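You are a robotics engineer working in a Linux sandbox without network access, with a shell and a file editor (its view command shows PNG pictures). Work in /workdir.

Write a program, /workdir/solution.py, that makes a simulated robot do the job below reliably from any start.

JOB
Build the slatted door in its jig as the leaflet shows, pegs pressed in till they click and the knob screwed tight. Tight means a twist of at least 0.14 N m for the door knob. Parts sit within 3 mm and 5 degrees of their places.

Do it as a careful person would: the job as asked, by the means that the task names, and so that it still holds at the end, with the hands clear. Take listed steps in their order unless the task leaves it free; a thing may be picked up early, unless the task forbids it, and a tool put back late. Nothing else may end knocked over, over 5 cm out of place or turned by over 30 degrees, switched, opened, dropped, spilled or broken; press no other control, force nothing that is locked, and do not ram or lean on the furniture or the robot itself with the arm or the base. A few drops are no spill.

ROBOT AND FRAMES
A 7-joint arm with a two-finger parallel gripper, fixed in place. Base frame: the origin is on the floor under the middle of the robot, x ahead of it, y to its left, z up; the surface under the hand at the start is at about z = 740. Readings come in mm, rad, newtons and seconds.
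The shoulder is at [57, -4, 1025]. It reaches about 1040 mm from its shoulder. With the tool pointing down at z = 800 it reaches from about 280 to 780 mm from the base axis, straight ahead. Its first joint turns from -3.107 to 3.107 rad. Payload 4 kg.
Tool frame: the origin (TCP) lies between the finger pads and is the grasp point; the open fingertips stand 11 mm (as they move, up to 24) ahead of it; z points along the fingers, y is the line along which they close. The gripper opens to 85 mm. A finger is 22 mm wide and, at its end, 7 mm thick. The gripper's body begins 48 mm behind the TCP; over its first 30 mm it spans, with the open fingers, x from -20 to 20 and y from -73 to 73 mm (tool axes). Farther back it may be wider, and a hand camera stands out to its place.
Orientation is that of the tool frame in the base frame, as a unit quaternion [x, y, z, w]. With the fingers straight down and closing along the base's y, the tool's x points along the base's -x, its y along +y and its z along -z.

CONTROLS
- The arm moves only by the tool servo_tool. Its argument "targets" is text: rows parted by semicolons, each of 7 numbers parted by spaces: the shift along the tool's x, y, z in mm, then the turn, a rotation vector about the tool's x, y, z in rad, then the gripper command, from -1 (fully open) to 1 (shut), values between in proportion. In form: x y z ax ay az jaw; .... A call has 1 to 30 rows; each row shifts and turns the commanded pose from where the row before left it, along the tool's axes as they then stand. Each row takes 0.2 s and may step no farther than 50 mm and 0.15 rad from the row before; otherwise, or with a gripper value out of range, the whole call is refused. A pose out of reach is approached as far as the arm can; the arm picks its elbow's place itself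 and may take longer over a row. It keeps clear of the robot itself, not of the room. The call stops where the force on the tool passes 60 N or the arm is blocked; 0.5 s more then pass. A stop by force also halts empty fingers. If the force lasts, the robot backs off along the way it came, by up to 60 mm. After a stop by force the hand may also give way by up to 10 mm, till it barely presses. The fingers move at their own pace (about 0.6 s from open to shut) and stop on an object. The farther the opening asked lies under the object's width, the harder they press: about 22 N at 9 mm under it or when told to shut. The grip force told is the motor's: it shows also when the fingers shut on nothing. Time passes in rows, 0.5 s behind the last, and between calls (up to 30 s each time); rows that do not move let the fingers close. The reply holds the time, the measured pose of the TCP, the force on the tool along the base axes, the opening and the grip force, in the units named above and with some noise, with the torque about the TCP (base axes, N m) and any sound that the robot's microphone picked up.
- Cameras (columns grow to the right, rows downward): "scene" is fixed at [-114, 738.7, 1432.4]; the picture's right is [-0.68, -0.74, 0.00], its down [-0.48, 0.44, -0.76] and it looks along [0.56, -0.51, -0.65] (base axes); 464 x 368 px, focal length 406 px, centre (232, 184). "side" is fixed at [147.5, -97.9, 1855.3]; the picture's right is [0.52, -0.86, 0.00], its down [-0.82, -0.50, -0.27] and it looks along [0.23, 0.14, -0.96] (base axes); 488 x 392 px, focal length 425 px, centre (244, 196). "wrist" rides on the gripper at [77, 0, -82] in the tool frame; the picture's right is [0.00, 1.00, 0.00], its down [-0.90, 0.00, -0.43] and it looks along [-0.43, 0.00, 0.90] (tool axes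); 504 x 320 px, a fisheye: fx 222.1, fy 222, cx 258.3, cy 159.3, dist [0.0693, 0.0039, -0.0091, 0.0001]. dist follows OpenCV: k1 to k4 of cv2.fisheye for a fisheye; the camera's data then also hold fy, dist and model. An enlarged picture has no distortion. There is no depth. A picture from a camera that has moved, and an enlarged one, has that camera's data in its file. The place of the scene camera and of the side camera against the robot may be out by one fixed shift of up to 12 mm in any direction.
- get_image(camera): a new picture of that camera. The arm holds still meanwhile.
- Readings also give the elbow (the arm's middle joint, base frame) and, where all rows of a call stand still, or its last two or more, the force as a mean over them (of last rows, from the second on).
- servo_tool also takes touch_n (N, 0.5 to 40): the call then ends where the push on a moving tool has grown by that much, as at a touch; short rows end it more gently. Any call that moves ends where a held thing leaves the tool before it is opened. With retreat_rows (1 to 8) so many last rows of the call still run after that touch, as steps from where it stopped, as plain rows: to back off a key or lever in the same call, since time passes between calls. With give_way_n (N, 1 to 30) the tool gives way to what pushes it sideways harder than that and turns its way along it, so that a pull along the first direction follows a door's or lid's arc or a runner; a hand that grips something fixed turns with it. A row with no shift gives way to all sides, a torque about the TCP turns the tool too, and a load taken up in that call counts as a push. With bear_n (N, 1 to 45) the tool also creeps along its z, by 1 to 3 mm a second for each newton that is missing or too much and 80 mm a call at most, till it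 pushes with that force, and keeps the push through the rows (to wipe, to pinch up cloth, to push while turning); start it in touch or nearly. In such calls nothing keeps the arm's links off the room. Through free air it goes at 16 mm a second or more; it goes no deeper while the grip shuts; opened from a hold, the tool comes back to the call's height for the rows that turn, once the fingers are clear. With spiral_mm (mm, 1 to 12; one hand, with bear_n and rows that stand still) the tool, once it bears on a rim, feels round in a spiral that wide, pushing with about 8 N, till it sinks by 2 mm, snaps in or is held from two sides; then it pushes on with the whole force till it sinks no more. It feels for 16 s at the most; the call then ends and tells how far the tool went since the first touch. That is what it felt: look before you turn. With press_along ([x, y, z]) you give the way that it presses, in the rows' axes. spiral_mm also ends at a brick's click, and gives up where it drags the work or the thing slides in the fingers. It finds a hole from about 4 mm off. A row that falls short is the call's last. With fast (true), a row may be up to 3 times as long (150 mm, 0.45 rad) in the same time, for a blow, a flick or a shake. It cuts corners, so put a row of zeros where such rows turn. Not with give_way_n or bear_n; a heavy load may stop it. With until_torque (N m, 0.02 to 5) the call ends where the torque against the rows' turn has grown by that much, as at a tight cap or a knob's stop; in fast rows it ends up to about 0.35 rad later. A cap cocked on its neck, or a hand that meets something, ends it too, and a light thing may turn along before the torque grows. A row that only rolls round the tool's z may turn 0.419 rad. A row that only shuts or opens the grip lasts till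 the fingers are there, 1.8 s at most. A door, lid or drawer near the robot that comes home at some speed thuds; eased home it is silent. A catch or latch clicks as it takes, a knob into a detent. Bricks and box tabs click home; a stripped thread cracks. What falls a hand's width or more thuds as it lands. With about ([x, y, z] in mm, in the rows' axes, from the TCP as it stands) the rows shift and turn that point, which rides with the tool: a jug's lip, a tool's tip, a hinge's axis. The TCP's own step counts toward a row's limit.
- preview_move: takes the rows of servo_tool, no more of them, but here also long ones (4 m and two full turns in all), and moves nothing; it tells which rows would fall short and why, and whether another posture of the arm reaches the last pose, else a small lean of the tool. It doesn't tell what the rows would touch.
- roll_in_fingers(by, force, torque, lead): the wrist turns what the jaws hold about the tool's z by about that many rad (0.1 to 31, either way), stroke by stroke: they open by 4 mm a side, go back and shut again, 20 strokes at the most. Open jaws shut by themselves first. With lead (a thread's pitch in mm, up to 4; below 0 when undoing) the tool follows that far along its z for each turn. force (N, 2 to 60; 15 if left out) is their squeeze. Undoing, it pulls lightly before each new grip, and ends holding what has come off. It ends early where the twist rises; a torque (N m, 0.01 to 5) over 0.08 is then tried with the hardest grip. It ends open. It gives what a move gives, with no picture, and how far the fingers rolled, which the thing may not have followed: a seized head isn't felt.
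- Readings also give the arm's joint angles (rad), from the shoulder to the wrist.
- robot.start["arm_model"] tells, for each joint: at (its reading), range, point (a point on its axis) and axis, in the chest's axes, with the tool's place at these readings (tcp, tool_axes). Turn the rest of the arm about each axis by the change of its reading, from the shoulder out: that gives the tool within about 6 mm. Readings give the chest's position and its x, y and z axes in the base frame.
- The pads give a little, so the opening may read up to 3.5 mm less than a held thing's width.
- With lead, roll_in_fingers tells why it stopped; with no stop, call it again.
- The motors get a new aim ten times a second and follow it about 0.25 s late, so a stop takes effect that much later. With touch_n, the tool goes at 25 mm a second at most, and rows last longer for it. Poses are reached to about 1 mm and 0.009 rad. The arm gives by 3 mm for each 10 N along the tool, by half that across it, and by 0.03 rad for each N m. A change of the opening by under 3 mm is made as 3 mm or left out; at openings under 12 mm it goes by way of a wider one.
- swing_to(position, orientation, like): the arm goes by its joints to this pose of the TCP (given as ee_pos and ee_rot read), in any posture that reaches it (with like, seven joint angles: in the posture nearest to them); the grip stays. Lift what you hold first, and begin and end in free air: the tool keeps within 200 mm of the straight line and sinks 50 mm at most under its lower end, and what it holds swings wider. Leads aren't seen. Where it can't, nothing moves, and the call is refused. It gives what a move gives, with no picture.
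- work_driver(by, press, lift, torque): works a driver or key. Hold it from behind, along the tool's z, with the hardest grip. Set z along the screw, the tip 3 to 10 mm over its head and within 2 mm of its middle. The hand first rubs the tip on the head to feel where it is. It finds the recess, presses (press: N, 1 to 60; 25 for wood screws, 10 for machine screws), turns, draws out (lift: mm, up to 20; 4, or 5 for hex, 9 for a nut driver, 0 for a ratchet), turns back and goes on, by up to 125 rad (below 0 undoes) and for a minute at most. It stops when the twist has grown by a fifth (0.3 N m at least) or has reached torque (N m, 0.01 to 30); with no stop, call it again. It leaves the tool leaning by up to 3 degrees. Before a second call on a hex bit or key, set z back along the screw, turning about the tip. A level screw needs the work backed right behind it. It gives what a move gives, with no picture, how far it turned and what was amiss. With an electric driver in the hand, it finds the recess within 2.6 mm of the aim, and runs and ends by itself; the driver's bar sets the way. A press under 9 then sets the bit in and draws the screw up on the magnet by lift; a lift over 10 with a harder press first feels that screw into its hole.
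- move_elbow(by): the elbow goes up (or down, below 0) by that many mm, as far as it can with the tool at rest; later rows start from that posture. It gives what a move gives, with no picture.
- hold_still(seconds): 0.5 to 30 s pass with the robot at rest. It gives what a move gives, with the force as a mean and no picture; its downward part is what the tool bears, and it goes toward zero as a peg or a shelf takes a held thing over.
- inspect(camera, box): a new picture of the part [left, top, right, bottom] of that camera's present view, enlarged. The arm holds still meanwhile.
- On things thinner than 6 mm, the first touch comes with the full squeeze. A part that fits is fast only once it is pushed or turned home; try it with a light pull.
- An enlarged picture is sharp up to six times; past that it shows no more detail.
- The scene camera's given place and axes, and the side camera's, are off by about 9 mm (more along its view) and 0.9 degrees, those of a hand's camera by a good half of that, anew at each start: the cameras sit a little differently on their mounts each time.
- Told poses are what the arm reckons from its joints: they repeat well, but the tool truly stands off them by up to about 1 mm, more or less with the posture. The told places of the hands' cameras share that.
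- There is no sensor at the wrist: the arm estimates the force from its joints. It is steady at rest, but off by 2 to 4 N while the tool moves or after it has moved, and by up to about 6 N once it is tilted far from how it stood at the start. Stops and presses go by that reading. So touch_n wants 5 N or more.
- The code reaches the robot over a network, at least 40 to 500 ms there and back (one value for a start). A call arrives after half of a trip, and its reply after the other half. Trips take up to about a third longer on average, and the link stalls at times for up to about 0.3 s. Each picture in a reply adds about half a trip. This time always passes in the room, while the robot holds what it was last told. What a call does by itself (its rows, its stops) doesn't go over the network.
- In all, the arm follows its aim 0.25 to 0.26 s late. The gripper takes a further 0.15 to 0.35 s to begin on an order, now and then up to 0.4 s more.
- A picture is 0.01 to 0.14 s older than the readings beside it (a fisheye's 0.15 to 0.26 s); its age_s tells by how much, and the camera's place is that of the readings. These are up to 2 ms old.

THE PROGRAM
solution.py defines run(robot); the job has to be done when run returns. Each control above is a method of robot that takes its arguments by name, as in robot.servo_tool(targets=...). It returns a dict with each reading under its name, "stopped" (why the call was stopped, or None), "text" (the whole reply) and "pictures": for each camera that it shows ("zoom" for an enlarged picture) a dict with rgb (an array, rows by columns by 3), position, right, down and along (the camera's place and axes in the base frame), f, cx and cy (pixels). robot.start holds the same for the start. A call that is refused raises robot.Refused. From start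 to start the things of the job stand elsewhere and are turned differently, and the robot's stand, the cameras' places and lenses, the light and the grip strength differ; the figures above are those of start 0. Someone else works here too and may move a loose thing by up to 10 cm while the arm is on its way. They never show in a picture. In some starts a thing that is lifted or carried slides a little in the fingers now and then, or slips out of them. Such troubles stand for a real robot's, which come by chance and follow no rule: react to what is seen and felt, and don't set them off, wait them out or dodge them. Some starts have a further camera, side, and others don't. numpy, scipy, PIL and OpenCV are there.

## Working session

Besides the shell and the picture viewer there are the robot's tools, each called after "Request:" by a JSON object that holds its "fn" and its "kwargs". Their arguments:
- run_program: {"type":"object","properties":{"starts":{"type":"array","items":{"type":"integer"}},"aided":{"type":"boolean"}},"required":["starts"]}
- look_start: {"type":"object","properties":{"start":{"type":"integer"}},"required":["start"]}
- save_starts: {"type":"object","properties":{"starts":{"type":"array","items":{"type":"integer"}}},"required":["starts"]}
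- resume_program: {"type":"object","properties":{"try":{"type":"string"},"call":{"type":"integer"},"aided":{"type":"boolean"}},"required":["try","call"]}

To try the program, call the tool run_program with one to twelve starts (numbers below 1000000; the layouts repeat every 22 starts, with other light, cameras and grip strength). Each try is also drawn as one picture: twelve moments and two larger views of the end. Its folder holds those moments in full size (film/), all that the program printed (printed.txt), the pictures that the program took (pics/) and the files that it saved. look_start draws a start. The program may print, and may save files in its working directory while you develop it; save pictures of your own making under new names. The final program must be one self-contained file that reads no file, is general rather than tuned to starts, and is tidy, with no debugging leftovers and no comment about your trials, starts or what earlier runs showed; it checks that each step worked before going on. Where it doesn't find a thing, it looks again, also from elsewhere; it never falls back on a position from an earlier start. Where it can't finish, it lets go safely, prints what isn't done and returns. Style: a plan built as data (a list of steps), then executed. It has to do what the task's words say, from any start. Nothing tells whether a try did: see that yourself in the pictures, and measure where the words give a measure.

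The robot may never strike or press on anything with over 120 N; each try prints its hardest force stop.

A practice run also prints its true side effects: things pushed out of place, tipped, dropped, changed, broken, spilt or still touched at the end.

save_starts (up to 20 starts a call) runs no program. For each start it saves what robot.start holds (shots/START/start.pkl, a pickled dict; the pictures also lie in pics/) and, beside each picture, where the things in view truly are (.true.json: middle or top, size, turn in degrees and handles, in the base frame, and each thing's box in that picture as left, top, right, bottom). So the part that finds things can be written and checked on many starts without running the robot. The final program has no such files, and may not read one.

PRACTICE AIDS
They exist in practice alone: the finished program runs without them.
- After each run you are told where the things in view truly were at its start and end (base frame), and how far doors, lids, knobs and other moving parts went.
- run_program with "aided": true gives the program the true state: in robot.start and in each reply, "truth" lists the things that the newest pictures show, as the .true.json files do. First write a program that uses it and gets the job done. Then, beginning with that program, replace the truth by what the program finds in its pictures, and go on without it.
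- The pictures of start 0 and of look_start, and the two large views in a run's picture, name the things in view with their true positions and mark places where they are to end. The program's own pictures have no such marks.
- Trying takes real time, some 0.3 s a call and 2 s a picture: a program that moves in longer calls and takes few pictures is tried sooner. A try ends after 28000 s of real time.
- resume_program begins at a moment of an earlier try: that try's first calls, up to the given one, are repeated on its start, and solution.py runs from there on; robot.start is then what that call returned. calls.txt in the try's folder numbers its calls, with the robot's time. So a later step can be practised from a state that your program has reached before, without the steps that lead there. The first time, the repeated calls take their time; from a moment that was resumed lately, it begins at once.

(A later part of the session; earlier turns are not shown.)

Request:
{"fn": "run_program", "kwargs": {"starts": [1,5,6,9,10,11,12,13,14,15,16,17], "aided": true}}

```text
start 1: the program ran to its end; ended at 2057 s after 843 calls; force stops 0; side effects: none; picture: runs/023_start1/film.png
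truly, at the start (base frame, mm): knob stile middle [437.0, 93.0, 760.0], turned 178.0 degrees; hinge stile middle [411.0, 203.0, 760.0], turned 0.0 degrees; narrow door rail middle [362.0, 292.0, 755.0], turned -102.0 degrees; wide door rail middle [381.0, 409.0, 755.0], turned -79.0 degrees; door slat middle [497.0, -341.0, 762.0], turned -141.0 degrees; door slat middle [505.0, -375.0, 762.0], turned -141.0 degrees; door slat middle [512.0, -409.0, 762.0], turned -138.0 degrees; door slat middle [520.0, -444.0, 762.0], turned -138.0 degrees; door slat middle [528.0, -478.0, 762.0], turned -138.0 degrees; door slat middle [536.0, -512.0, 762.0], turned -138.0 degrees; door slat middle [543.0, -546.0, 762.0], turned -140.0 degrees; cover strip middle [360.0, -400.0, 745.0], turned -110.0 degrees; cover strip middle [260.0, -349.0, 745.0], turned 73.0 degrees; walnut peg middle [594.0, 186.0, 747.0], turned 136.0 degrees; walnut peg middle [593.0, 221.0, 747.0], turned 135.0 degrees; walnut peg middle [652.0, 389.0, 747.0], turned 157.0 degrees
truly, at the end (base frame, mm): knob stile middle [346.0, -105.0, 772.0], turned -90.0 degrees; hinge stile middle [523.0, -105.0, 772.0], turned -90.0 degrees; narrow door rail middle [433.0, 16.0, 767.0], turned -90.0 degrees; wide door rail middle [433.0, -221.0, 767.0], turned -90.0 degrees; door slat middle [433.0, -22.0, 769.0], turned 90.0 degrees; door slat middle [433.0, -48.0, 769.0], turned 90.0 degrees; door slat middle [433.0, -74.0, 769.0], turned 90.0 degrees; door slat middle [433.0, -100.0, 769.0], turned 90.0 degrees; door slat middle [433.0, -126.0, 769.0], turned 90.0 degrees; door slat middle [433.0, -152.0, 769.0], turned 90.0 degrees; door slat middle [434.0, -178.0, 769.0], turned 90.0 degrees; cover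 strip middle [356.0, -100.0, 787.0], turned -90.0 degrees; cover strip middle [510.0, -100.0, 787.0], turned -90.0 degrees; walnut peg middle [520.0, 16.0, 774.0], turned 78.0 degrees; walnut peg middle [347.0, -221.0, 774.0], turned -89.0 degrees; walnut peg middle [520.0, -221.0, 774.0], turned 100.0 degrees
put in slat 1: the part is not in its place
put in slat 1: the part was not where it had been
put in slat 1: the part is not in its place
put in slat 1: the part was not where it had been
put in slat 1: the part did not go in as it was held
put in slat 2: the part is not in its place
put in slat 2: the part was not where it had been
put in slat 5: the part is not in its place
put in slat 5: the part was not where it had been
put in slat 5: the part was not where it had been
put in slat 5: the fingers did not close on the part
The door is built.

start 5: the program ran to its end; ended at 1308 s after 510 calls; force stops 0; side effects: none; picture: runs/023_start5/film.png
truly, at the start (base frame, mm): knob stile middle [473.0, 222.0, 761.0], turned 0.0 degrees; hinge stile middle [527.0, 291.0, 760.0], turned -2.0 degrees; narrow door rail middle [418.0, 372.0, 755.0], turned -86.0 degrees; wide door rail middle [401.0, 466.0, 755.0], turned 82.0 degrees; door slat middle [506.0, -260.0, 762.0], turned -180.0 degrees; door slat middle [514.0, -294.0, 762.0], turned -180.0 degrees; door slat middle [522.0, -328.0, 762.0], turned -180.0 degrees; door slat middle [530.0, -362.0, 762.0], turned -180.0 degrees; door slat middle [538.0, -396.0, 762.0], turned -180.0 degrees; door slat middle [546.0, -430.0, 762.0], turned -180.0 degrees; door slat middle [554.0, -464.0, 762.0], turned -180.0 degrees; cover strip middle [310.0, -70.0, 745.0], turned 75.0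 degrees; cover strip middle [335.0, -350.0, 745.0], turned 100.0 degrees; walnut peg middle [488.0, 173.0, 747.0], turned 62.0 degrees; walnut peg middle [768.0, 337.0, 747.0], turned 26.0 degrees; walnut peg middle [713.0, 533.0, 747.0], turned 148.0 degrees
truly, at the end (base frame, mm): knob stile middle [396.0, -5.0, 772.0], turned -90.0 degrees; hinge stile middle [573.0, -5.0, 772.0], turned -90.0 degrees; narrow door rail middle [483.0, 116.0, 767.0], turned -90.0 degrees; wide door rail middle [483.0, -121.0, 767.0], turned -90.0 degrees; door slat middle [483.0, 78.0, 769.0], turned 90.0 degrees; door slat middle [483.0, 52.0, 769.0], turned 90.0 degrees; door slat middle [483.0, 26.0, 769.0], turned 90.0 degrees; door slat middle [483.0, 0.0, 769.0], turned 90.0 degrees; door slat middle [483.0, -26.0, 769.0], turned 90.0 degrees; door slat middle [483.0, -52.0, 769.0], turned 90.0 degrees; door slat middle [483.0, -78.0, 769.0], turned -90.0 degrees; cover strip middle [560.0, 0.0, 787.0], turned 90.0 degrees; cover strip middle [406.0, 0.0, 787.0], turned -90.0 degrees; walnut peg middle [570.0, -121.0, 774.0], turned -97.0 degrees; walnut peg middle [396.0, 116.0, 774.0], turned 11.0 degrees; walnut peg middle [396.0, -121.0, 774.0], turned -92.0 degrees
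put in slat 1: the arm stopped short (stopped in row 7: the held thing left the tool; the commanded pose is now the measured one)
put in slat 7: the arm stopped short (stopped in row 7: the held thing left the tool; the commanded pose is now the measured one)
The door is built.

start 6: the program ran to its end; ended at 1109 s after 427 calls; force stops 0; side effects: none; picture: runs/023_start6/film.png
truly, at the start (base frame, mm): knob stile middle [403.0, 231.0, 761.0], turned -2.0 degrees; hinge stile middle [423.0, 301.0, 760.0], turned 0.0 degrees; narrow door rail middle [376.0, 363.0, 755.0], turned -91.0 degrees; wide door rail middle [460.0, 555.0, 755.0], turned -89.0 degrees; door slat middle [529.0, -208.0, 762.0], turned -180.0 degrees; door slat middle [525.0, -243.0, 762.0], turned -180.0 degrees; door slat middle [521.0, -278.0, 762.0], turned -180.0 degrees; door slat middle [517.0, -313.0, 762.0], turned -180.0 degrees; door slat middle [513.0, -347.0, 762.0], turned -180.0 degrees; door slat middle [509.0, -382.0, 762.0], turned -180.0 degrees; door slat middle [505.0, -417.0, 762.0], turned -180.0 degrees; cover strip middle [331.0, -289.0, 745.0], turned -105.0 degrees; cover strip middle [532.0, -486.0, 745.0], turned 180.0 degrees; walnut peg middle [428.0, 463.0, 747.0], turned 149.0 degrees; walnut peg middle [662.0, 389.0, 747.0], turned -96.0 degrees; walnut peg middle [313.0, 512.0, 747.0], turned -105.0 degrees
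truly, at the end (base frame, mm): knob stile middle [346.0, -4.0, 772.0], turned -90.0 degrees; hinge stile middle [523.0, -4.0, 771.0], turned -90.0 degrees; narrow door rail middle [433.0, 116.0, 767.0], turned -90.0 degrees; wide door rail middle [433.0, -120.0, 767.0], turned 90.0 degrees; door slat middle [433.0, 78.0, 769.0], turned 90.0 degrees; door slat middle [434.0, 52.0, 769.0], turned 90.0 degrees; door slat middle [433.0, 26.0, 769.0], turned 90.0 degrees; door slat middle [433.0, 0.0, 769.0], turned 90.0 degrees; door slat middle [434.0, -26.0, 769.0], turned 90.0 degrees; door slat middle [433.0, -52.0, 769.0], turned 90.0 degrees; door slat middle [433.0, -78.0, 769.0], turned 90.0 degrees; cover strip middle [510.0, 1.0, 787.0], turned 90.0 degrees; cover strip middle [356.0, 1.0, 787.0], turned -90.0 degrees; walnut peg middle [520.0, 117.0, 774.0], turned 131.0 degrees; walnut peg middle [347.0, -120.0, 774.0], turned 3.0 degrees; walnut peg middle [346.0, 117.0, 774.0], turned -8.0 degrees
The door is built.

start 9: the program ran to its end; ended at 1240 s after 505 calls; force stops 0; side effects: none; picture: runs/023_start9/film.png
truly, at the start (base frame, mm): knob stile middle [483.0, 282.0, 761.0], turned 0.0 degrees; hinge stile middle [462.0, 354.0, 760.0], turned 4.0 degrees; narrow door rail middle [413.0, 430.0, 755.0], turned -86.0 degrees; wide door rail middle [375.0, 573.0, 755.0], turned 139.0 degrees; door slat middle [555.0, -191.0, 762.0], turned -158.0 degrees; door slat middle [566.0, -225.0, 762.0], turned -158.0 degrees; door slat middle [576.0, -258.0, 762.0], turned -156.0 degrees; door slat middle [586.0, -291.0, 762.0], turned -156.0 degrees; door slat middle [597.0, -325.0, 762.0], turned -156.0 degrees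; door slat middle [607.0, -358.0, 762.0], turned -156.0 degrees; door slat middle [617.0, -392.0, 762.0], turned -156.0 degrees; cover strip middle [297.0, 5.0, 745.0], turned -83.0 degrees; cover strip middle [394.0, -286.0, 745.0], turned -83.0 degrees; walnut peg middle [619.0, 598.0, 747.0], turned 174.0 degrees; walnut peg middle [684.0, 293.0, 747.0], turned 39.0 degrees; walnut peg middle [495.0, 226.0, 747.0], turned -155.0 degrees
truly, at the end (base frame, mm): knob stile middle [396.0, 45.0, 772.0], turned -90.0 degrees; hinge stile middle [573.0, 45.0, 771.0], turned -90.0 degrees; narrow door rail middle [483.0, 166.0, 767.0], turned 90.0 degrees; wide door rail middle [483.0, -71.0, 767.0], turned 90.0 degrees; door slat middle [483.0, 128.0, 769.0], turned 90.0 degrees; door slat middle [483.0, 102.0, 769.0], turned 90.0 degrees; door slat middle [483.0, 76.0, 769.0], turned -90.0 degrees; door slat middle [483.0, 50.0, 769.0], turned 90.0 degrees; door slat middle [483.0, 24.0, 769.0], turned 90.0 degrees; door slat middle [483.0, -2.0, 769.0], turned 90.0 degrees; door slat middle [484.0, -28.0, 769.0], turned 90.0 degrees; cover strip middle [560.0, 49.0, 787.0], turned -90.0 degrees; cover strip middle [406.0, 50.0, 787.0], turned 90.0 degrees; walnut peg middle [397.0, -71.0, 774.0], turned -71.0 degrees; walnut peg middle [396.0, 166.0, 774.0], turned -11.0 degrees; walnut peg middle [570.0, 166.0, 774.0], turned 131.0 degrees
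put in slat 3: the arm stopped short (stopped in row 7: the held thing left the tool; the commanded pose is now the measured one)
The door is built.

start 10: the program ran to its end; ended at 1107 s after 449 calls; force stops 0; side effects: none; picture: runs/023_start10/film.png
truly, at the start (base frame, mm): knob stile middle [477.0, 273.0, 761.0], turned -1.0 degrees; hinge stile middle [443.0, 356.0, 760.0], turned 0.0 degrees; narrow door rail middle [433.0, 422.0, 755.0], turned -90.0 degrees; wide door rail middle [433.0, 497.0, 755.0], turned -90.0 degrees; door slat middle [576.0, -173.0, 762.0], turned 180.0 degrees; door slat middle [572.0, -208.0, 762.0], turned 180.0 degrees; door slat middle [568.0, -243.0, 762.0], turned 180.0 degrees; door slat middle [564.0, -278.0, 762.0], turned 180.0 degrees; door slat middle [560.0, -312.0, 762.0], turned 180.0 degrees; door slat middle [556.0, -347.0, 762.0], turned 180.0 degrees; door slat middle [553.0, -382.0, 762.0], turned 180.0 degrees; cover strip middle [338.0, -267.0, 745.0], turned -65.0 degrees; cover strip middle [441.0, -275.0, 745.0], turned -91.0 degrees; walnut peg middle [705.0, 317.0, 747.0], turned -112.0 degrees; walnut peg middle [470.0, 566.0, 747.0], turned -142.0 degrees; walnut peg middle [402.0, 216.0, 747.0], turned 36.0 degrees
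truly, at the end (base frame, mm): knob stile middle [396.0, 45.0, 772.0], turned -90.0 degrees; hinge stile middle [573.0, 45.0, 772.0], turned -90.0 degrees; narrow door rail middle [483.0, 166.0, 767.0], turned -90.0 degrees; wide door rail middle [483.0, -71.0, 767.0], turned 90.0 degrees; door slat middle [483.0, 127.0, 769.0], turned 90.0 degrees; door slat middle [483.0, 101.0, 769.0], turned 90.0 degrees; door slat middle [483.0, 75.0, 769.0], turned 90.0 degrees; door slat middle [483.0, 49.0, 769.0], turned 90.0 degrees; door slat middle [483.0, 23.0, 769.0], turned 90.0 degrees; door slat middle [483.0, -3.0, 769.0], turned 90.0 degrees; door slat middle [483.0, -29.0, 769.0], turned 90.0 degrees; cover strip middle [560.0, 50.0, 787.0], turned -90.0 degrees; cover strip middle [406.0, 49.0, 787.0], turned 90.0 degrees; walnut peg middle [397.0, -71.0, 774.0], turned 20.0 degrees; walnut peg middle [570.0, 166.0, 774.0], turned -124.0 degrees; walnut peg middle [396.0, 166.0, 774.0], turned 84.0 degrees
press in peg 1: the arm stopped short (None)
press in peg 3: the arm stopped short (None)
The door is built.

start 11: the program ran to its end; ended at 1372 s after 487 calls; force stops 0; side effects: none; picture: runs/023_start11/film.png
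truly, at the start (base frame, mm): knob stile middle [534.0, 228.0, 761.0], turned 0.0 degrees; hinge stile middle [531.0, 300.0, 760.0], turned 2.0 degrees; narrow door rail middle [476.0, 375.0, 755.0], turned -91.0 degrees; wide door rail middle [484.0, 445.0, 755.0], turned -93.0 degrees; door slat middle [703.0, -247.0, 762.0], turned 0.0 degrees; door slat middle [695.0, -281.0, 762.0], turned 0.0 degrees; door slat middle [687.0, -315.0, 762.0], turned 0.0 degrees; door slat middle [679.0, -349.0, 762.0], turned 0.0 degrees; door slat middle [671.0, -383.0, 762.0], turned 0.0 degrees; door slat middle [663.0, -417.0, 762.0], turned 0.0 degrees; door slat middle [655.0, -451.0, 762.0], turned 0.0 degrees; cover strip middle [502.0, -340.0, 745.0], turned -78.0 degrees; cover strip middle [413.0, -359.0, 745.0], turned -80.0 degrees; walnut peg middle [663.0, 509.0, 747.0], turned -61.0 degrees; walnut peg middle [603.0, 175.0, 747.0], turned 153.0 degrees; walnut peg middle [747.0, 420.0, 747.0], turned -133.0 degrees
truly, at the end (base frame, mm): knob stile middle [446.0, -5.0, 772.0], turned -90.0 degrees; hinge stile middle [623.0, -5.0, 771.0], turned -90.0 degrees; narrow door rail middle [533.0, 116.0, 767.0], turned 90.0 degrees; wide door rail middle [533.0, -121.0, 767.0], turned 90.0 degrees; door slat middle [533.0, 78.0, 769.0], turned 90.0 degrees; door slat middle [533.0, 52.0, 769.0], turned 90.0 degrees; door slat middle [533.0, 26.0, 769.0], turned 90.0 degrees; door slat middle [534.0, 0.0, 769.0], turned 90.0 degrees; door slat middle [533.0, -26.0, 769.0], turned 90.0 degrees; door slat middle [534.0, -52.0, 769.0], turned 90.0 degrees; door slat middle [533.0, -78.0, 769.0], turned 90.0 degrees; cover strip middle [456.0, 0.0, 787.0],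 turned -90.0 degrees; cover strip middle [610.0, 0.0, 787.0], turned -90.0 degrees; walnut peg middle [620.0, -121.0, 774.0], turned -73.0 degrees; walnut peg middle [446.0, 116.0, 774.0], turned -116.0 degrees; walnut peg middle [446.0, -121.0, 774.0], turned -19.0 degrees
put in slat 2: the part is not in its place
put in slat 2: the part was not where it had been
The door is built.

start 12: the program ran to its end; ended at 1201 s after 445 calls; force stops 0; side effects: none; picture: runs/023_start12/film.png
truly, at the start (base frame, mm): knob stile middle [472.0, 267.0, 760.0], turned 1.0 degrees; hinge stile middle [475.0, 343.0, 760.0], turned -2.0 degrees; narrow door rail middle [408.0, 422.0, 755.0], turned -90.0 degrees; wide door rail middle [414.0, 561.0, 755.0], turned -50.0 degrees; door slat middle [575.0, -175.0, 762.0], turned -158.0 degrees; door slat middle [574.0, -210.0, 762.0], turned -158.0 degrees; door slat middle [573.0, -245.0, 762.0], turned -157.0 degrees; door slat middle [572.0, -280.0, 762.0], turned -157.0 degrees; door slat middle [571.0, -315.0, 762.0], turned -157.0 degrees; door slat middle [570.0, -350.0, 762.0], turned -157.0 degrees; door slat middle [569.0, -385.0, 762.0], turned -157.0 degrees; cover strip middle [309.0, -181.0, 745.0], turned 93.0 degrees; cover strip middle [435.0, -284.0, 745.0], turned -100.0 degrees; walnut peg middle [720.0, 407.0, 747.0], turned 27.0 degrees; walnut peg middle [652.0, 301.0, 747.0], turned 124.0 degrees; walnut peg middle [777.0, 326.0, 747.0], turned 63.0 degrees
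truly, at the end (base frame, mm): knob stile middle [396.0, 45.0, 772.0], turned -90.0 degrees; hinge stile middle [573.0, 45.0, 772.0], turned -90.0 degrees; narrow door rail middle [483.0, 166.0, 767.0], turned -90.0 degrees; wide door rail middle [483.0, -71.0, 767.0], turned -90.0 degrees; door slat middle [483.0, 128.0, 769.0], turned 90.0 degrees; door slat middle [483.0, 102.0, 769.0], turned 90.0 degrees; door slat middle [483.0, 76.0, 769.0], turned 90.0 degrees; door slat middle [483.0, 50.0, 769.0], turned 90.0 degrees; door slat middle [483.0, 24.0, 769.0], turned 90.0 degrees; door slat middle [484.0, -2.0, 769.0], turned 90.0 degrees; door slat middle [484.0, -28.0, 769.0], turned 90.0 degrees; cover strip middle [560.0, 51.0, 787.0], turned 90.0 degrees; cover strip middle [406.0, 50.0, 787.0], turned 90.0 degrees; walnut peg middle [395.0, 166.0, 774.0], turned -11.0 degrees; walnut peg middle [396.0, -71.0, 774.0], turned -61.0 degrees; walnut peg middle [570.0, 166.0, 774.0], turned 161.0 degrees
The door is built.

start 13: the program ran to its end; ended at 1187 s after 457 calls; force stops 0; side effects: none; picture: runs/023_start13/film.png
truly, at the start (base frame, mm): knob stile middle [497.0, 184.0, 761.0], turned 2.0 degrees; hinge stile middle [482.0, 255.0, 760.0], turned 0.0 degrees; narrow door rail middle [409.0, 342.0, 755.0], turned -99.0 degrees; wide door rail middle [430.0, 436.0, 755.0], turned -82.0 degrees; door slat middle [549.0, -277.0, 762.0], turned -158.0 degrees; door slat middle [556.0, -312.0, 762.0], turned -158.0 degrees; door slat middle [562.0, -346.0, 762.0], turned -156.0 degrees; door slat middle [568.0, -381.0, 762.0], turned -156.0 degrees; door slat middle [574.0, -415.0, 762.0], turned -156.0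 degrees; door slat middle [581.0, -450.0, 762.0], turned -156.0 degrees; door slat middle [587.0, -484.0, 762.0], turned -157.0 degrees; cover strip middle [350.0, -473.0, 745.0], turned 97.0 degrees; cover strip middle [439.0, -527.0, 745.0], turned 93.0 degrees; walnut peg middle [719.0, 378.0, 747.0], turned -114.0 degrees; walnut peg middle [771.0, 229.0, 747.0], turned -27.0 degrees; walnut peg middle [745.0, 137.0, 747.0], turned 72.0 degrees
truly, at the end (base frame, mm): knob stile middle [396.0, -55.0, 772.0], turned -90.0 degrees; hinge stile middle [573.0, -55.0, 771.0], turned -90.0 degrees; narrow door rail middle [483.0, 66.0, 767.0], turned 90.0 degrees; wide door rail middle [483.0, -171.0, 767.0], turned -90.0 degrees; door slat middle [483.0, 28.0, 769.0], turned 90.0 degrees; door slat middle [483.0, 2.0, 769.0], turned 90.0 degrees; door slat middle [483.0, -24.0, 769.0], turned 90.0 degrees; door slat middle [483.0, -50.0, 769.0], turned 90.0 degrees; door slat middle [483.0, -76.0, 769.0], turned 90.0 degrees; door slat middle [483.0, -102.0, 769.0], turned 90.0 degrees; door slat middle [483.0, -128.0, 769.0], turned 90.0 degrees; cover strip middle [560.0, -50.0, 787.0], turned 90.0 degrees; cover strip middle [406.0, -50.0, 787.0], turned -90.0 degrees; walnut peg middle [397.0, -171.0, 774.0], turned -84.0 degrees; walnut peg middle [570.0, -171.0, 774.0], turned -99.0 degrees; walnut peg middle [570.0, 66.0, 774.0], turned 102.0 degrees
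The door is built.

start 14: the program ran to its end; ended at 2814 s after 647 calls; force stops 0; side effects: none; picture: runs/023_start14/film.png
truly, at the start (base frame, mm): knob stile middle [436.0, 225.0, 761.0], turned 1.0 degrees; hinge stile middle [425.0, 308.0, 760.0], turned 0.0 degrees; narrow door rail middle [374.0, 385.0, 755.0], turned -92.0 degrees; wide door rail middle [391.0, 542.0, 755.0], turned 83.0 degrees; door slat middle [536.0, -207.0, 762.0], turned -94.0 degrees; door slat middle [533.0, -242.0, 762.0], turned -94.0 degrees; door slat middle [531.0, -277.0, 762.0], turned -90.0 degrees; door slat middle [528.0, -312.0, 762.0], turned -90.0 degrees; door slat middle [525.0, -347.0, 762.0], turned -90.0 degrees; door slat middle [523.0, -382.0, 762.0], turned -90.0 degrees; door slat middle [520.0, -417.0, 762.0], turned -91.0 degrees; cover strip middle [366.0, -300.0, 745.0], turned 64.0 degrees; cover strip middle [377.0, -530.0, 745.0], turned -149.0 degrees; walnut peg middle [682.0, 323.0, 747.0], turned 48.0 degrees; walnut peg middle [759.0, 248.0, 747.0], turned -28.0 degrees; walnut peg middle [445.0, 472.0, 747.0], turned 16.0 degrees
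truly, at the end (base frame, mm): knob stile middle [436.0, 225.0, 761.0], turned 1.0 degrees; hinge stile middle [425.0, 308.0, 760.0], turned 0.0 degrees; narrow door rail middle [374.0, 385.0, 755.0], turned -92.0 degrees; wide door rail middle [391.0, 542.0, 755.0], turned 83.0 degrees; door slat middle [536.0, -207.0, 762.0], turned -94.0 degrees; door slat middle [533.0, -242.0, 762.0], turned -94.0 degrees; door slat middle [531.0, -277.0, 762.0], turned -90.0 degrees; door slat middle [528.0, -312.0, 762.0], turned -90.0 degrees; door slat middle [525.0, -347.0, 762.0], turned -90.0 degrees; door slat middle [523.0, -382.0, 762.0], turned -90.0 degrees; door slat middle [520.0, -417.0, 762.0], turned -91.0 degrees; cover strip middle [366.0, -300.0, 745.0], turned 64.0 degrees; cover strip middle [377.0, -530.0, 745.0], turned -149.0 degrees; walnut peg middle [682.0, 323.0, 747.0], turned 48.0 degrees; walnut peg middle [759.0, 248.0, 747.0], turned -28.0 degrees; walnut peg middle [445.0, 472.0, 747.0], turned 16.0 degrees
find the jig and the parts: the jig is not to be seen
lay the knob stile: the part was not where it had been
lay the knob stile: the part was not where it had been
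lay the knob stile: it found no way there; nothing moved
lay the knob stile: it found no way there; nothing moved
lay the knob stile: it found no way there; nothing moved
lay the knob stile: no such part is to be seen
lay the knob stile: the part was not where it had been
lay the knob stile: the part was not where it had been
Not done: lay the knob stile; lay the hinge stile; lay the narrow rail; lay the wide rail; press in peg 1; press in peg 2; press in peg 3; press in peg 4; take the frame as one piece; put in slat 1; put in slat 2; put in slat 3; put in slat 4; put in slat 5; put in slat 6; put in slat 7; pin on the hinge side's cover strip; pin on the knob side's cover strip; screw on the knob

start 15: the program ran to its end; ended at 1238 s after 513 calls; force stops 0; side effects: none; picture: runs/023_start15/film.png
truly, at the start (base frame, mm): knob stile middle [456.0, 152.0, 761.0], turned 0.0 degrees; hinge stile middle [443.0, 226.0, 760.0], turned -1.0 degrees; narrow door rail middle [445.0, 307.0, 755.0], turned -90.0 degrees; wide door rail middle [395.0, 391.0, 755.0], turned -88.0 degrees; door slat middle [563.0, -313.0, 762.0], turned -158.0 degrees; door slat middle [564.0, -348.0, 762.0], turned -158.0 degrees; door slat middle [565.0, -383.0, 762.0], turned -157.0 degrees; door slat middle [566.0, -418.0, 762.0], turned -157.0 degrees; door slat middle [567.0, -453.0, 762.0], turned -157.0 degrees; door slat middle [568.0, -488.0, 762.0], turned -157.0 degrees; door slat middle [569.0, -523.0, 762.0], turned -157.0 degrees; cover strip middle [439.0, -366.0, 745.0], turned 78.0 degrees; cover strip middle [363.0, -400.0, 745.0], turned -88.0 degrees; walnut peg middle [769.0, 431.0, 747.0], turned -15.0 degrees; walnut peg middle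 [770.0, 190.0, 747.0], turned -135.0 degrees; walnut peg middle [383.0, 498.0, 747.0], turned -94.0 degrees
truly, at the end (base frame, mm): knob stile middle [396.0, -55.0, 772.0], turned -90.0 degrees; hinge stile middle [573.0, -55.0, 772.0], turned -90.0 degrees; narrow door rail middle [483.0, 66.0, 767.0], turned -90.0 degrees; wide door rail middle [483.0, -171.0, 767.0], turned 90.0 degrees; door slat middle [483.0, 28.0, 769.0], turned 90.0 degrees; door slat middle [483.0, 2.0, 769.0], turned 90.0 degrees; door slat middle [483.0, -24.0, 769.0], turned 90.0 degrees; door slat middle [483.0, -50.0, 769.0], turned 90.0 degrees; door slat middle [483.0, -76.0, 769.0], turned 90.0 degrees; door slat middle [483.0, -102.0, 769.0], turned 90.0 degrees; door slat middle [483.0, -128.0, 769.0], turned 90.0 degrees; cover strip middle [407.0, -49.0, 787.0], turned 90.0 degrees; cover strip middle [560.0, -50.0, 787.0], turned -90.0 degrees; walnut peg middle [397.0, -171.0, 774.0], turned 54.0 degrees; walnut peg middle [570.0, -171.0, 774.0], turned 70.0 degrees; walnut peg middle [396.0, 66.0, 774.0], turned -11.0 degrees
put in slat 4: the part is not in its place
put in slat 4: the fingers did not close on the part
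The door is built.

start 16: the program ran to its end; ended at 1282 s after 443 calls; force stops 0; side effects: none; picture: runs/023_start16/film.png
truly, at the start (base frame, mm): knob stile middle [194.0, 479.0, 761.0], turned 43.0 degrees; hinge stile middle [181.0, 583.0, 760.0], turned 45.0 degrees; narrow door rail middle [61.0, 572.0, 755.0], turned -39.0 degrees; wide door rail middle [-4.0, 686.0, 755.0], turned 106.0 degrees; door slat middle [585.0, 297.0, 762.0], turned -46.0 degrees; door slat middle [609.0, 272.0, 762.0], turned -46.0 degrees; door slat middle [634.0, 247.0, 762.0], turned -43.0 degrees; door slat middle [658.0, 222.0, 762.0], turned -43.0 degrees; door slat middle [683.0, 197.0, 762.0], turned -43.0 degrees; door slat middle [707.0, 171.0, 762.0], turned -94.0 degrees; door slat middle [731.0, 146.0, 762.0], turned -112.0 degrees; cover strip middle [495.0, 66.0, 745.0], turned -66.0 degrees; cover strip middle [566.0, 132.0, 745.0], turned -35.0 degrees; walnut peg middle [311.0, 610.0, 747.0], turned 140.0 degrees; walnut peg middle [373.0, 783.0, 747.0], turned 59.0 degrees; walnut peg middle [179.0, 865.0, 747.0], turned 132.0 degrees
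truly, at the end (base frame, mm): knob stile middle [319.0, 312.0, 772.0], turned -45.0 degrees; hinge stile middle [444.0, 437.0, 771.0], turned -45.0 degrees; narrow door rail middle [295.0, 459.0, 767.0], turned -45.0 degrees; wide door rail middle [463.0, 292.0, 767.0], turned 135.0 degrees; door slat middle [322.0, 432.0, 769.0], turned 135.0 degrees; door slat middle [340.0, 414.0, 769.0], turned 135.0 degrees; door slat middle [359.0, 396.0, 769.0], turned 135.0 degrees; door slat middle [377.0, 377.0, 769.0], turned 135.0 degrees; door slat middle [395.0, 359.0, 769.0], turned 135.0 degrees; door slat middle [414.0, 340.0, 769.0], turned 135.0 degrees; door slat middle [432.0, 322.0, 769.0], turned 135.0 degrees; cover strip middle [431.0, 431.0, 787.0], turned 135.0 degrees; cover strip middle [322.0, 323.0, 787.0], turned 135.0 degrees; walnut peg middle [524.0, 353.0, 774.0], turned -60.0 degrees; walnut peg middle [233.0, 397.0, 774.0], turned 4.0 degrees; walnut peg middle [356.0, 521.0, 774.0], turned -34.0 degrees
press in peg 4: the arm stopped short (stopped in row 10: the held thing left the tool; the commanded pose is now the measured one)
press in peg 4: the arm stopped short (stopped in row 14: the held thing left the tool; the commanded pose is now the measured one)
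The door is built.

start 17: the program ran to its end; ended at 1085 s after 439 calls; force stops 0; side effects: none; picture: runs/023_start17/film.png
truly, at the start (base frame, mm): knob stile middle [430.0, 163.0, 760.0], turned -4.0 degrees; hinge stile middle [449.0, 239.0, 760.0], turned 1.0 degrees; narrow door rail middle [418.0, 319.0, 755.0], turned -92.0 degrees; wide door rail middle [445.0, 386.0, 755.0], turned -88.0 degrees; door slat middle [461.0, -318.0, 762.0], turned -180.0 degrees; door slat middle [472.0, -352.0, 762.0], turned -180.0 degrees; door slat middle [483.0, -385.0, 762.0], turned 0.0 degrees; door slat middle [494.0, -418.0, 762.0], turned 0.0 degrees; door slat middle [505.0, -451.0, 762.0], turned 0.0 degrees; door slat middle [516.0, -484.0, 762.0], turned 0.0 degrees; door slat middle [527.0, -518.0, 762.0], turned 0.0 degrees; cover strip middle [378.0, -553.0, 745.0], turned 96.0 degrees; cover strip middle [326.0, -244.0, 745.0], turned -82.0 degrees; walnut peg middle [550.0, 477.0, 747.0], turned 108.0 degrees; walnut peg middle [618.0, 164.0, 747.0], turned -31.0 degrees; walnut peg middle [681.0, 223.0, 747.0], turned 167.0 degrees
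truly, at the end (base frame, mm): knob stile middle [396.0, -55.0, 772.0], turned -90.0 degrees; hinge stile middle [573.0, -54.0, 771.0], turned -90.0 degrees; narrow door rail middle [483.0, 66.0, 767.0], turned -90.0 degrees; wide door rail middle [483.0, -171.0, 767.0], turned -90.0 degrees; door slat middle [483.0, 28.0, 769.0], turned 90.0 degrees; door slat middle [483.0, 2.0, 769.0], turned 90.0 degrees; door slat middle [484.0, -24.0, 769.0], turned 90.0 degrees; door slat middle [484.0, -50.0, 769.0], turned 90.0 degrees; door slat middle [484.0, -76.0, 769.0], turned 90.0 degrees; door slat middle [484.0, -102.0, 769.0], turned 90.0 degrees; door slat middle [483.0, -128.0, 769.0], turned 90.0 degrees; cover strip middle [406.0, -50.0, 787.0], turned -90.0 degrees; cover strip middle [560.0, -50.0, 787.0], turned 90.0 degrees; walnut peg middle [570.0, 67.0, 774.0], turned -108.0 degrees; walnut peg middle [570.0, -170.0, 774.0], turned -155.0 degrees; walnut peg middle [396.0, 66.0, 774.0], turned -48.0 degrees
The door is built.
```

```bash
cd /workdir; for s in 1 5 6 9 10 11 12 13 14 15 16 17; do echo $s $(grep "END real" runs/023_start$s/log.txt) $(ls runs/023_start$s/view*.pkl | wc -l); done; head -70 runs/023_start14/log.txt | cut -c1-220
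```

```text
1 END real 3562 247
5 END real 2574 124
6 END real 2314 103
9 END real 2540 125
10 END real 2335 107
11 END real 2813 124
12 END real 2453 103
13 END real 2539 111
14 END real 11080 216
15 END real 2491 122
16 END real 2681 110
17 END real 2331 107
   STEP 0 find the jig and the parts call 0 t 0.0 real 0
   found SLAT 0.91 525.43 -294.66 763.11 t 0.2 -0.1 y 175.70
   found SLAT 0.86 516.88 -401.86 762.73 t 0.2 -0.1 y 175.70
   found SLAT 0.85 519.78 -365.87 762.93 t 0.2 -0.1 y 175.73
   found SLAT 0.83 522.10 -330.10 762.99 t 0.2 -0.1 y 175.71
   found SLAT 0.80 531.02 -226.03 764.06 t -0.3 -0.1 y 175.76
   found SLAT 0.78 528.18 -259.75 762.70 t -0.1 -0.0 y -4.31
   found SLAT 0.77 166.43 -697.19 762.02 t 0.0 -0.1 y 169.33
   found WIDE_RAIL 0.70 378.24 547.01 741.16 t 1.1 0.1 y -7.22
   found LEAFLET 0.62 626.33 -615.35 739.74 t 0.9 -0.0 y 179.85
   [58.0] [152.0, -410.3, 1020.5] 85.1 out of reach, approached as far as the arm can: row 1
   elbow [-0.89  0.32  0.63  1.61 -0.19  1.27  0.2 ] [-1.35  0.29  0.    1.6   0.    1.25 -0.  ]
find the jig and the parts: the jig is not to be seen
   found STRIP 0.82 363.49 -285.32 740.03 t -0.0 0.0 y 64.85
   found SLAT 0.75 -69.61 -729.94 762.02 t -0.1 -0.0 y 17.33
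   found SLAT 0.69 165.75 -702.13 761.96 t -0.1 -0.1 y 169.54
   found SLAT 0.65 758.10 -35.31 761.83 t -0.1 -0.0 y -112.73
   found LEAFLET 0.62 667.48 -619.56 740.46 t -0.4 -0.0 y -179.72
   found SLAT 0.61 519.47 -415.65 762.37 t -0.0 0.0 y 176.27
   found JIG 0.67 425.42 4.79 752.02 t 0.0 0.0 y -89.48
   [154.7] [152.4, -410.3, 1019.6] 85.1 out of reach, approached as far as the arm can: row 1
   elbow [-0.89  0.32  0.63  1.61 -0.2   1.27  0.2 ] [-1.35  0.29  0.    1.6  -0.    1.25 -0.  ]
   STEP 1 lay the knob stile call 63 t 210.2 real 658
   [250.7] [409.9, -22.7, 924.3] 85.1 out of reach, approached as far as the arm can: row 1
   elbow [-0.66  0.32 -0.36  2.01 -0.31  0.9   0.92] [-0.37  0.3   0.    2.02 -0.44  0.95  1.06]
   [254.1] [383.3, -87.7, 895.2] 85.1 out of reach, approached as far as the arm can: row 1
   elbow [-1.11  0.59 -0.33  2.03 -0.61  1.04  2.06] [-0.87  0.56  0.    2.04 -0.74  1.15  2.21]
   fallen BLOCK [26, 27, 28]
   fallen KNOB_STILE [26, 27, 28] 0.72 [149.51  18.77 778.92] up [ 0.01 -0.76 -0.65] 0.50 [419.91 251.3  762.16] up [0.   0.05 1.  ]
   fallen HINGE_STILE [26, 27, 28] 0.90 [149.9   47.72 783.74] up [-0.03  0.76 -0.65] 0.44 [413.75 243.72 764.35] up [-0.02 -0.02  1.  ]
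   fallen NARROW_RAIL [26, 27, 28] 0.46 [451.41 241.23 765.59] up [ 0.    0.91 -0.41] 0.45 [453.12 246.91 762.31] up [-0.    0.9  -0.43]
   fallen WIDE_RAIL [26, 27, 28] 0.56 [379.19 251.05 755.55] up [ 0.01  0.03 -1.  ] 0.56 [379.21 251.05 755.55] up [-0.01 -0.03 -1.  ]
   fallen STRIP [26, 27, 28] 0.58 [557.31 -54.66 765.2 ] up [ 0.   -0.05 -1.  ] 0.52 [ 426.08 -154.46  762.83] up [ 0.    0.56 -0.83]
   fallen SLAT [26, 27, 28] 0.69 [494.92 164.32 758.35] up [ 0.    0.43 -0.9 ] 0.68 [372.06 162.83 758.49] up [0.   0.42 0.91]
   fallen SLAT [26, 27, 28] 0.69 [494.92 164.32 758.34] up [ 0.    0.43 -0.9 ] 0.68 [371.91 162.83 758.49] up [0.   0.42 0.91]
   fallen SLAT [26, 27, 28] 0.68 [372.72 162.83 758.48] up [0.   0.42 0.91] 0.67 [371.83 162.83 758.49] up [-0.    0.42 -0.91]
   fallen PEG [26, 27, 28]
   fallen PEG [26, 27, 28]
   fallen PEG [26, 27, 28] -0.18 [303.98  16.23 765.74] up [-0.83 -0.1  -0.55]
   fallen PEG [26, 27, 28] -0.17 [303.78  16.51 764.82] up [-0.85 -0.08 -0.52]
   fallen KNOB [26, 27, 28]
   found SLAT 0.88 549.04 -283.32 762.01 t -0.0 -0.0 y 176.25
   search [26, 27, 28] missing ['BLOCK', 'KNOB_STILE', 'NARROW_RAIL', 'WIDE_RAIL', 'STRIP', 'SLAT', 'SLAT', 'PEG', 'PEG', 'PEG', 'PEG', 'KNOB']
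   confirm SLAT [0.74 0.21 0.   0.   0.   0.  ] [176.  57.   0.   0.   0.   0.] [-1.6 -1.3 0.1 | -0 0 2]
   confirm SLAT [0.   0.   0.66 0.53 0.   0.  ] [  0.   0. 163. 173.   0.   0.] [1.3 2.1 -0.1 | -0 0 1]
   confirm SLAT [0.38 0.4  0.86 0.   0.   0.  ] [129.  88. 176.   0.   0.   0.] [-1.6 -0.2 0.0 | 0 0 -2]
   confirm SLAT [1.   0.   0.22 1.   0.   0.  ] [ 29. 163. 176.  20.   0.   0.] [-3.6 4.4 0.1 | 0 -0 13]
   search [29, 30, 31, 32, 33, 34] missing ['BLOCK', 'KNOB_STILE', 'NARROW_RAIL', 'WIDE_RAIL', 'STRIP', 'SLAT', 'SLAT', 'SLAT', 'PEG', 'PEG', 'PEG', 'PEG', 'KNOB']
   [340.0] [409.4, -56.3, 923.8] 85.1 out of reach, approached as far as the arm can: row 1
   elbow [-0.72  0.33 -0.32  2.   -0.33  0.91  0.94] [-0.47  0.31  0.    2.01 -0.44  0.95  1.05]
   fallen BLOCK [35, 36, 37]
   fallen KNOB_STILE [35, 36, 37] 0.74 [421.81 220.96 783.08] up [-0.    0.01  1.  ] 0.50 [415.75 215.39 783.59] up [ 0.   -0.95  0.32]
   fallen NARROW_RAIL [35, 36, 37] 0.47 [410.49 208.37 784.36] up [-0.01 -0.95 -0.31] 0.46 [410.51 208.4  784.34] up [ 0.01  0.95 -0.31]
   fallen WIDE_RAIL [35, 36, 37] 0.57 [388.16 253.41 757.76] up [ 0.01  0.03 -1.  ] 0.57 [388.15 253.41 757.76] up [-0.01 -0.03 -1.  ]
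   fallen STRIP [35, 36, 37] 0.62 [418.28 162.34 768.27] up [ 0.01  0.57 -0.82] 0.60 [432.7  167.99 762.27] up [-0.    0.55  0.83]
   fallen SLAT [35, 36, 37] 0.65 [495.25 161.22 766.32] up [0.01 0.96 0.28] 0.60 [487.4  165.48 761.74] up [-0.01  0.96 -0.27]
   fallen SLAT [35, 36, 37] 0.76 [381.85 169.43 759.38] up [-0.02  0.89 -0.46] 0.76 [386.81 168.49 760.71] up [-0.01  0.88 -0.47]
   fallen SLAT [35, 36, 37] 0.61 [495.25 161.22 766.32] up [0.01 0.96 0.28] 0.50 [323.08 -24.15 795.04] up [ 0.    0.72 -0.7 ]
   fallen PEG [35, 36, 37] 0.66 [612.38 170.47 748.27] up [-0.98  0.06  0.2 ] 0.59 [609.87 166.37 751.62] up [-0.95 -0.2   0.23]
   fallen PEG [35, 36, 37] 0.66 [612.35 170.52 748.23] up [-0.98  0.16  0.14] 0.59 [612.   172.21 748.09] up [-0.99  0.13 -0.06]
   fallen PEG [35, 36, 37] 0.64 [612.57 170.79 748.04] up [-0.97  0.06  0.21] 0.60 [611.99 171.78 748.26] up [-0.99 -0.12 -0.05]
   fallen PEG [35, 36, 37] 0.60 [611.99 171.78 748.26] up [-0.99 -0.12 -0.05] 0.58 [609.95 166.55 751.47] up [-0.97  0.06  0.22]
   fallen KNOB [35, 36, 37] 0.62 [ 232.59 -139.4   790.76] up [-0.91  0.05 -0.41] 0.60 [ 221.81 -150.23  780.11] up [-0.88 -0.26 -0.4 ]
   confirm STRIP [0.11 0.   0.  ] [179.  59.   0.] [-0.7 -0.3 -0.0 | 0 -0 -7]
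   confirm SLAT [0.49 0.69 0.83] [ 47. 160. 164.] [0.6 0.1 -0.4 | -1 7 3]
   found SLAT 0.94 554.97 -207.56 762.00 t 0.0 0.0 y -4.15
   found SLAT 0.89 550.21 -281.80 762.00 t -0.0 -0.0 y -3.87
   found NARROW_RAIL 0.89 363.10 434.08 740.19 t -0.1 -1.6 y 178.64
   fallen BLOCK [35, 36, 37]
   fallen KNOB_STILE [35, 36, 37] 0.74 [421.81 220.72 782.96] up [-0.    0.01  1.  ] 0.50 [415.73 215.41 783.57] up [ 0.   -0.95  0.32]
```

```bash
cd /workdir; cat dev/p1.py dev/p8.py dev/p9.py; python3 dev/p1.py 023_start14:0,1,2,3,4,5
```

```text
import sys;sys.path.insert(0,'/workdir/dev')
from core import *
ims=[]
for a in sys.argv[1:]:
    r,n=a.split(':')
    for k in n.split(','):
        v=loadview(r,int(k));im=v.rgb[:,:,::-1].astype(np.uint8).copy();im=cv2.resize(im,(480,int(480*im.shape[0]/im.shape[1])),interpolation=cv2.INTER_AREA)
        cv2.putText(im,r[:3]+' '+k,(4,16),0,.5,(0,255,255),1);ims.append(im)
show(ims,3)
import sys;sys.path.insert(0,'/workdir/dev')
from core import *
ims=[]
for a in sys.argv[2:]:
    r,n=a.split(':')
    for k in n.split(','):
        v=loadview(r,int(k));sh=SH[sys.argv[1]]
        bs=[b for b in v.things if b.shape is sh and not b.built]
        im=draw(v,bs,v.things,s=1);im=cv2.resize(im,(640,int(640*im.shape[0]/im.shape[1])),interpolation=cv2.INTER_AREA)
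        cv2.putText(im,r[:3]+' '+k,(4,16),0,.5,(0,255,255),1);ims.append(im)
show(ims,3 if len(ims)>4 else 2)
import sys;sys.path.insert(0,'/workdir/dev')
from core import *
ims=[]
for a in sys.argv[2:]:
    r,n=a.split(':')
    for k in n.split(','):
        v=loadview(r,int(k));sh=[SH[x] for x in sys.argv[1].split(',')]
        bs=[b for b in v.things if b.shape in sh]
        im=draw(v,bs,v.things,s=1);im=cv2.resize(im,(640,int(640*im.shape[0]/im.shape[1])),interpolation=cv2.INTER_AREA)
        cv2.putText(im,r[:3]+' '+k,(4,16),0,.5,(0,255,255),1);ims.append(im)
show(ims,3 if len(ims)>4 else 2)
```

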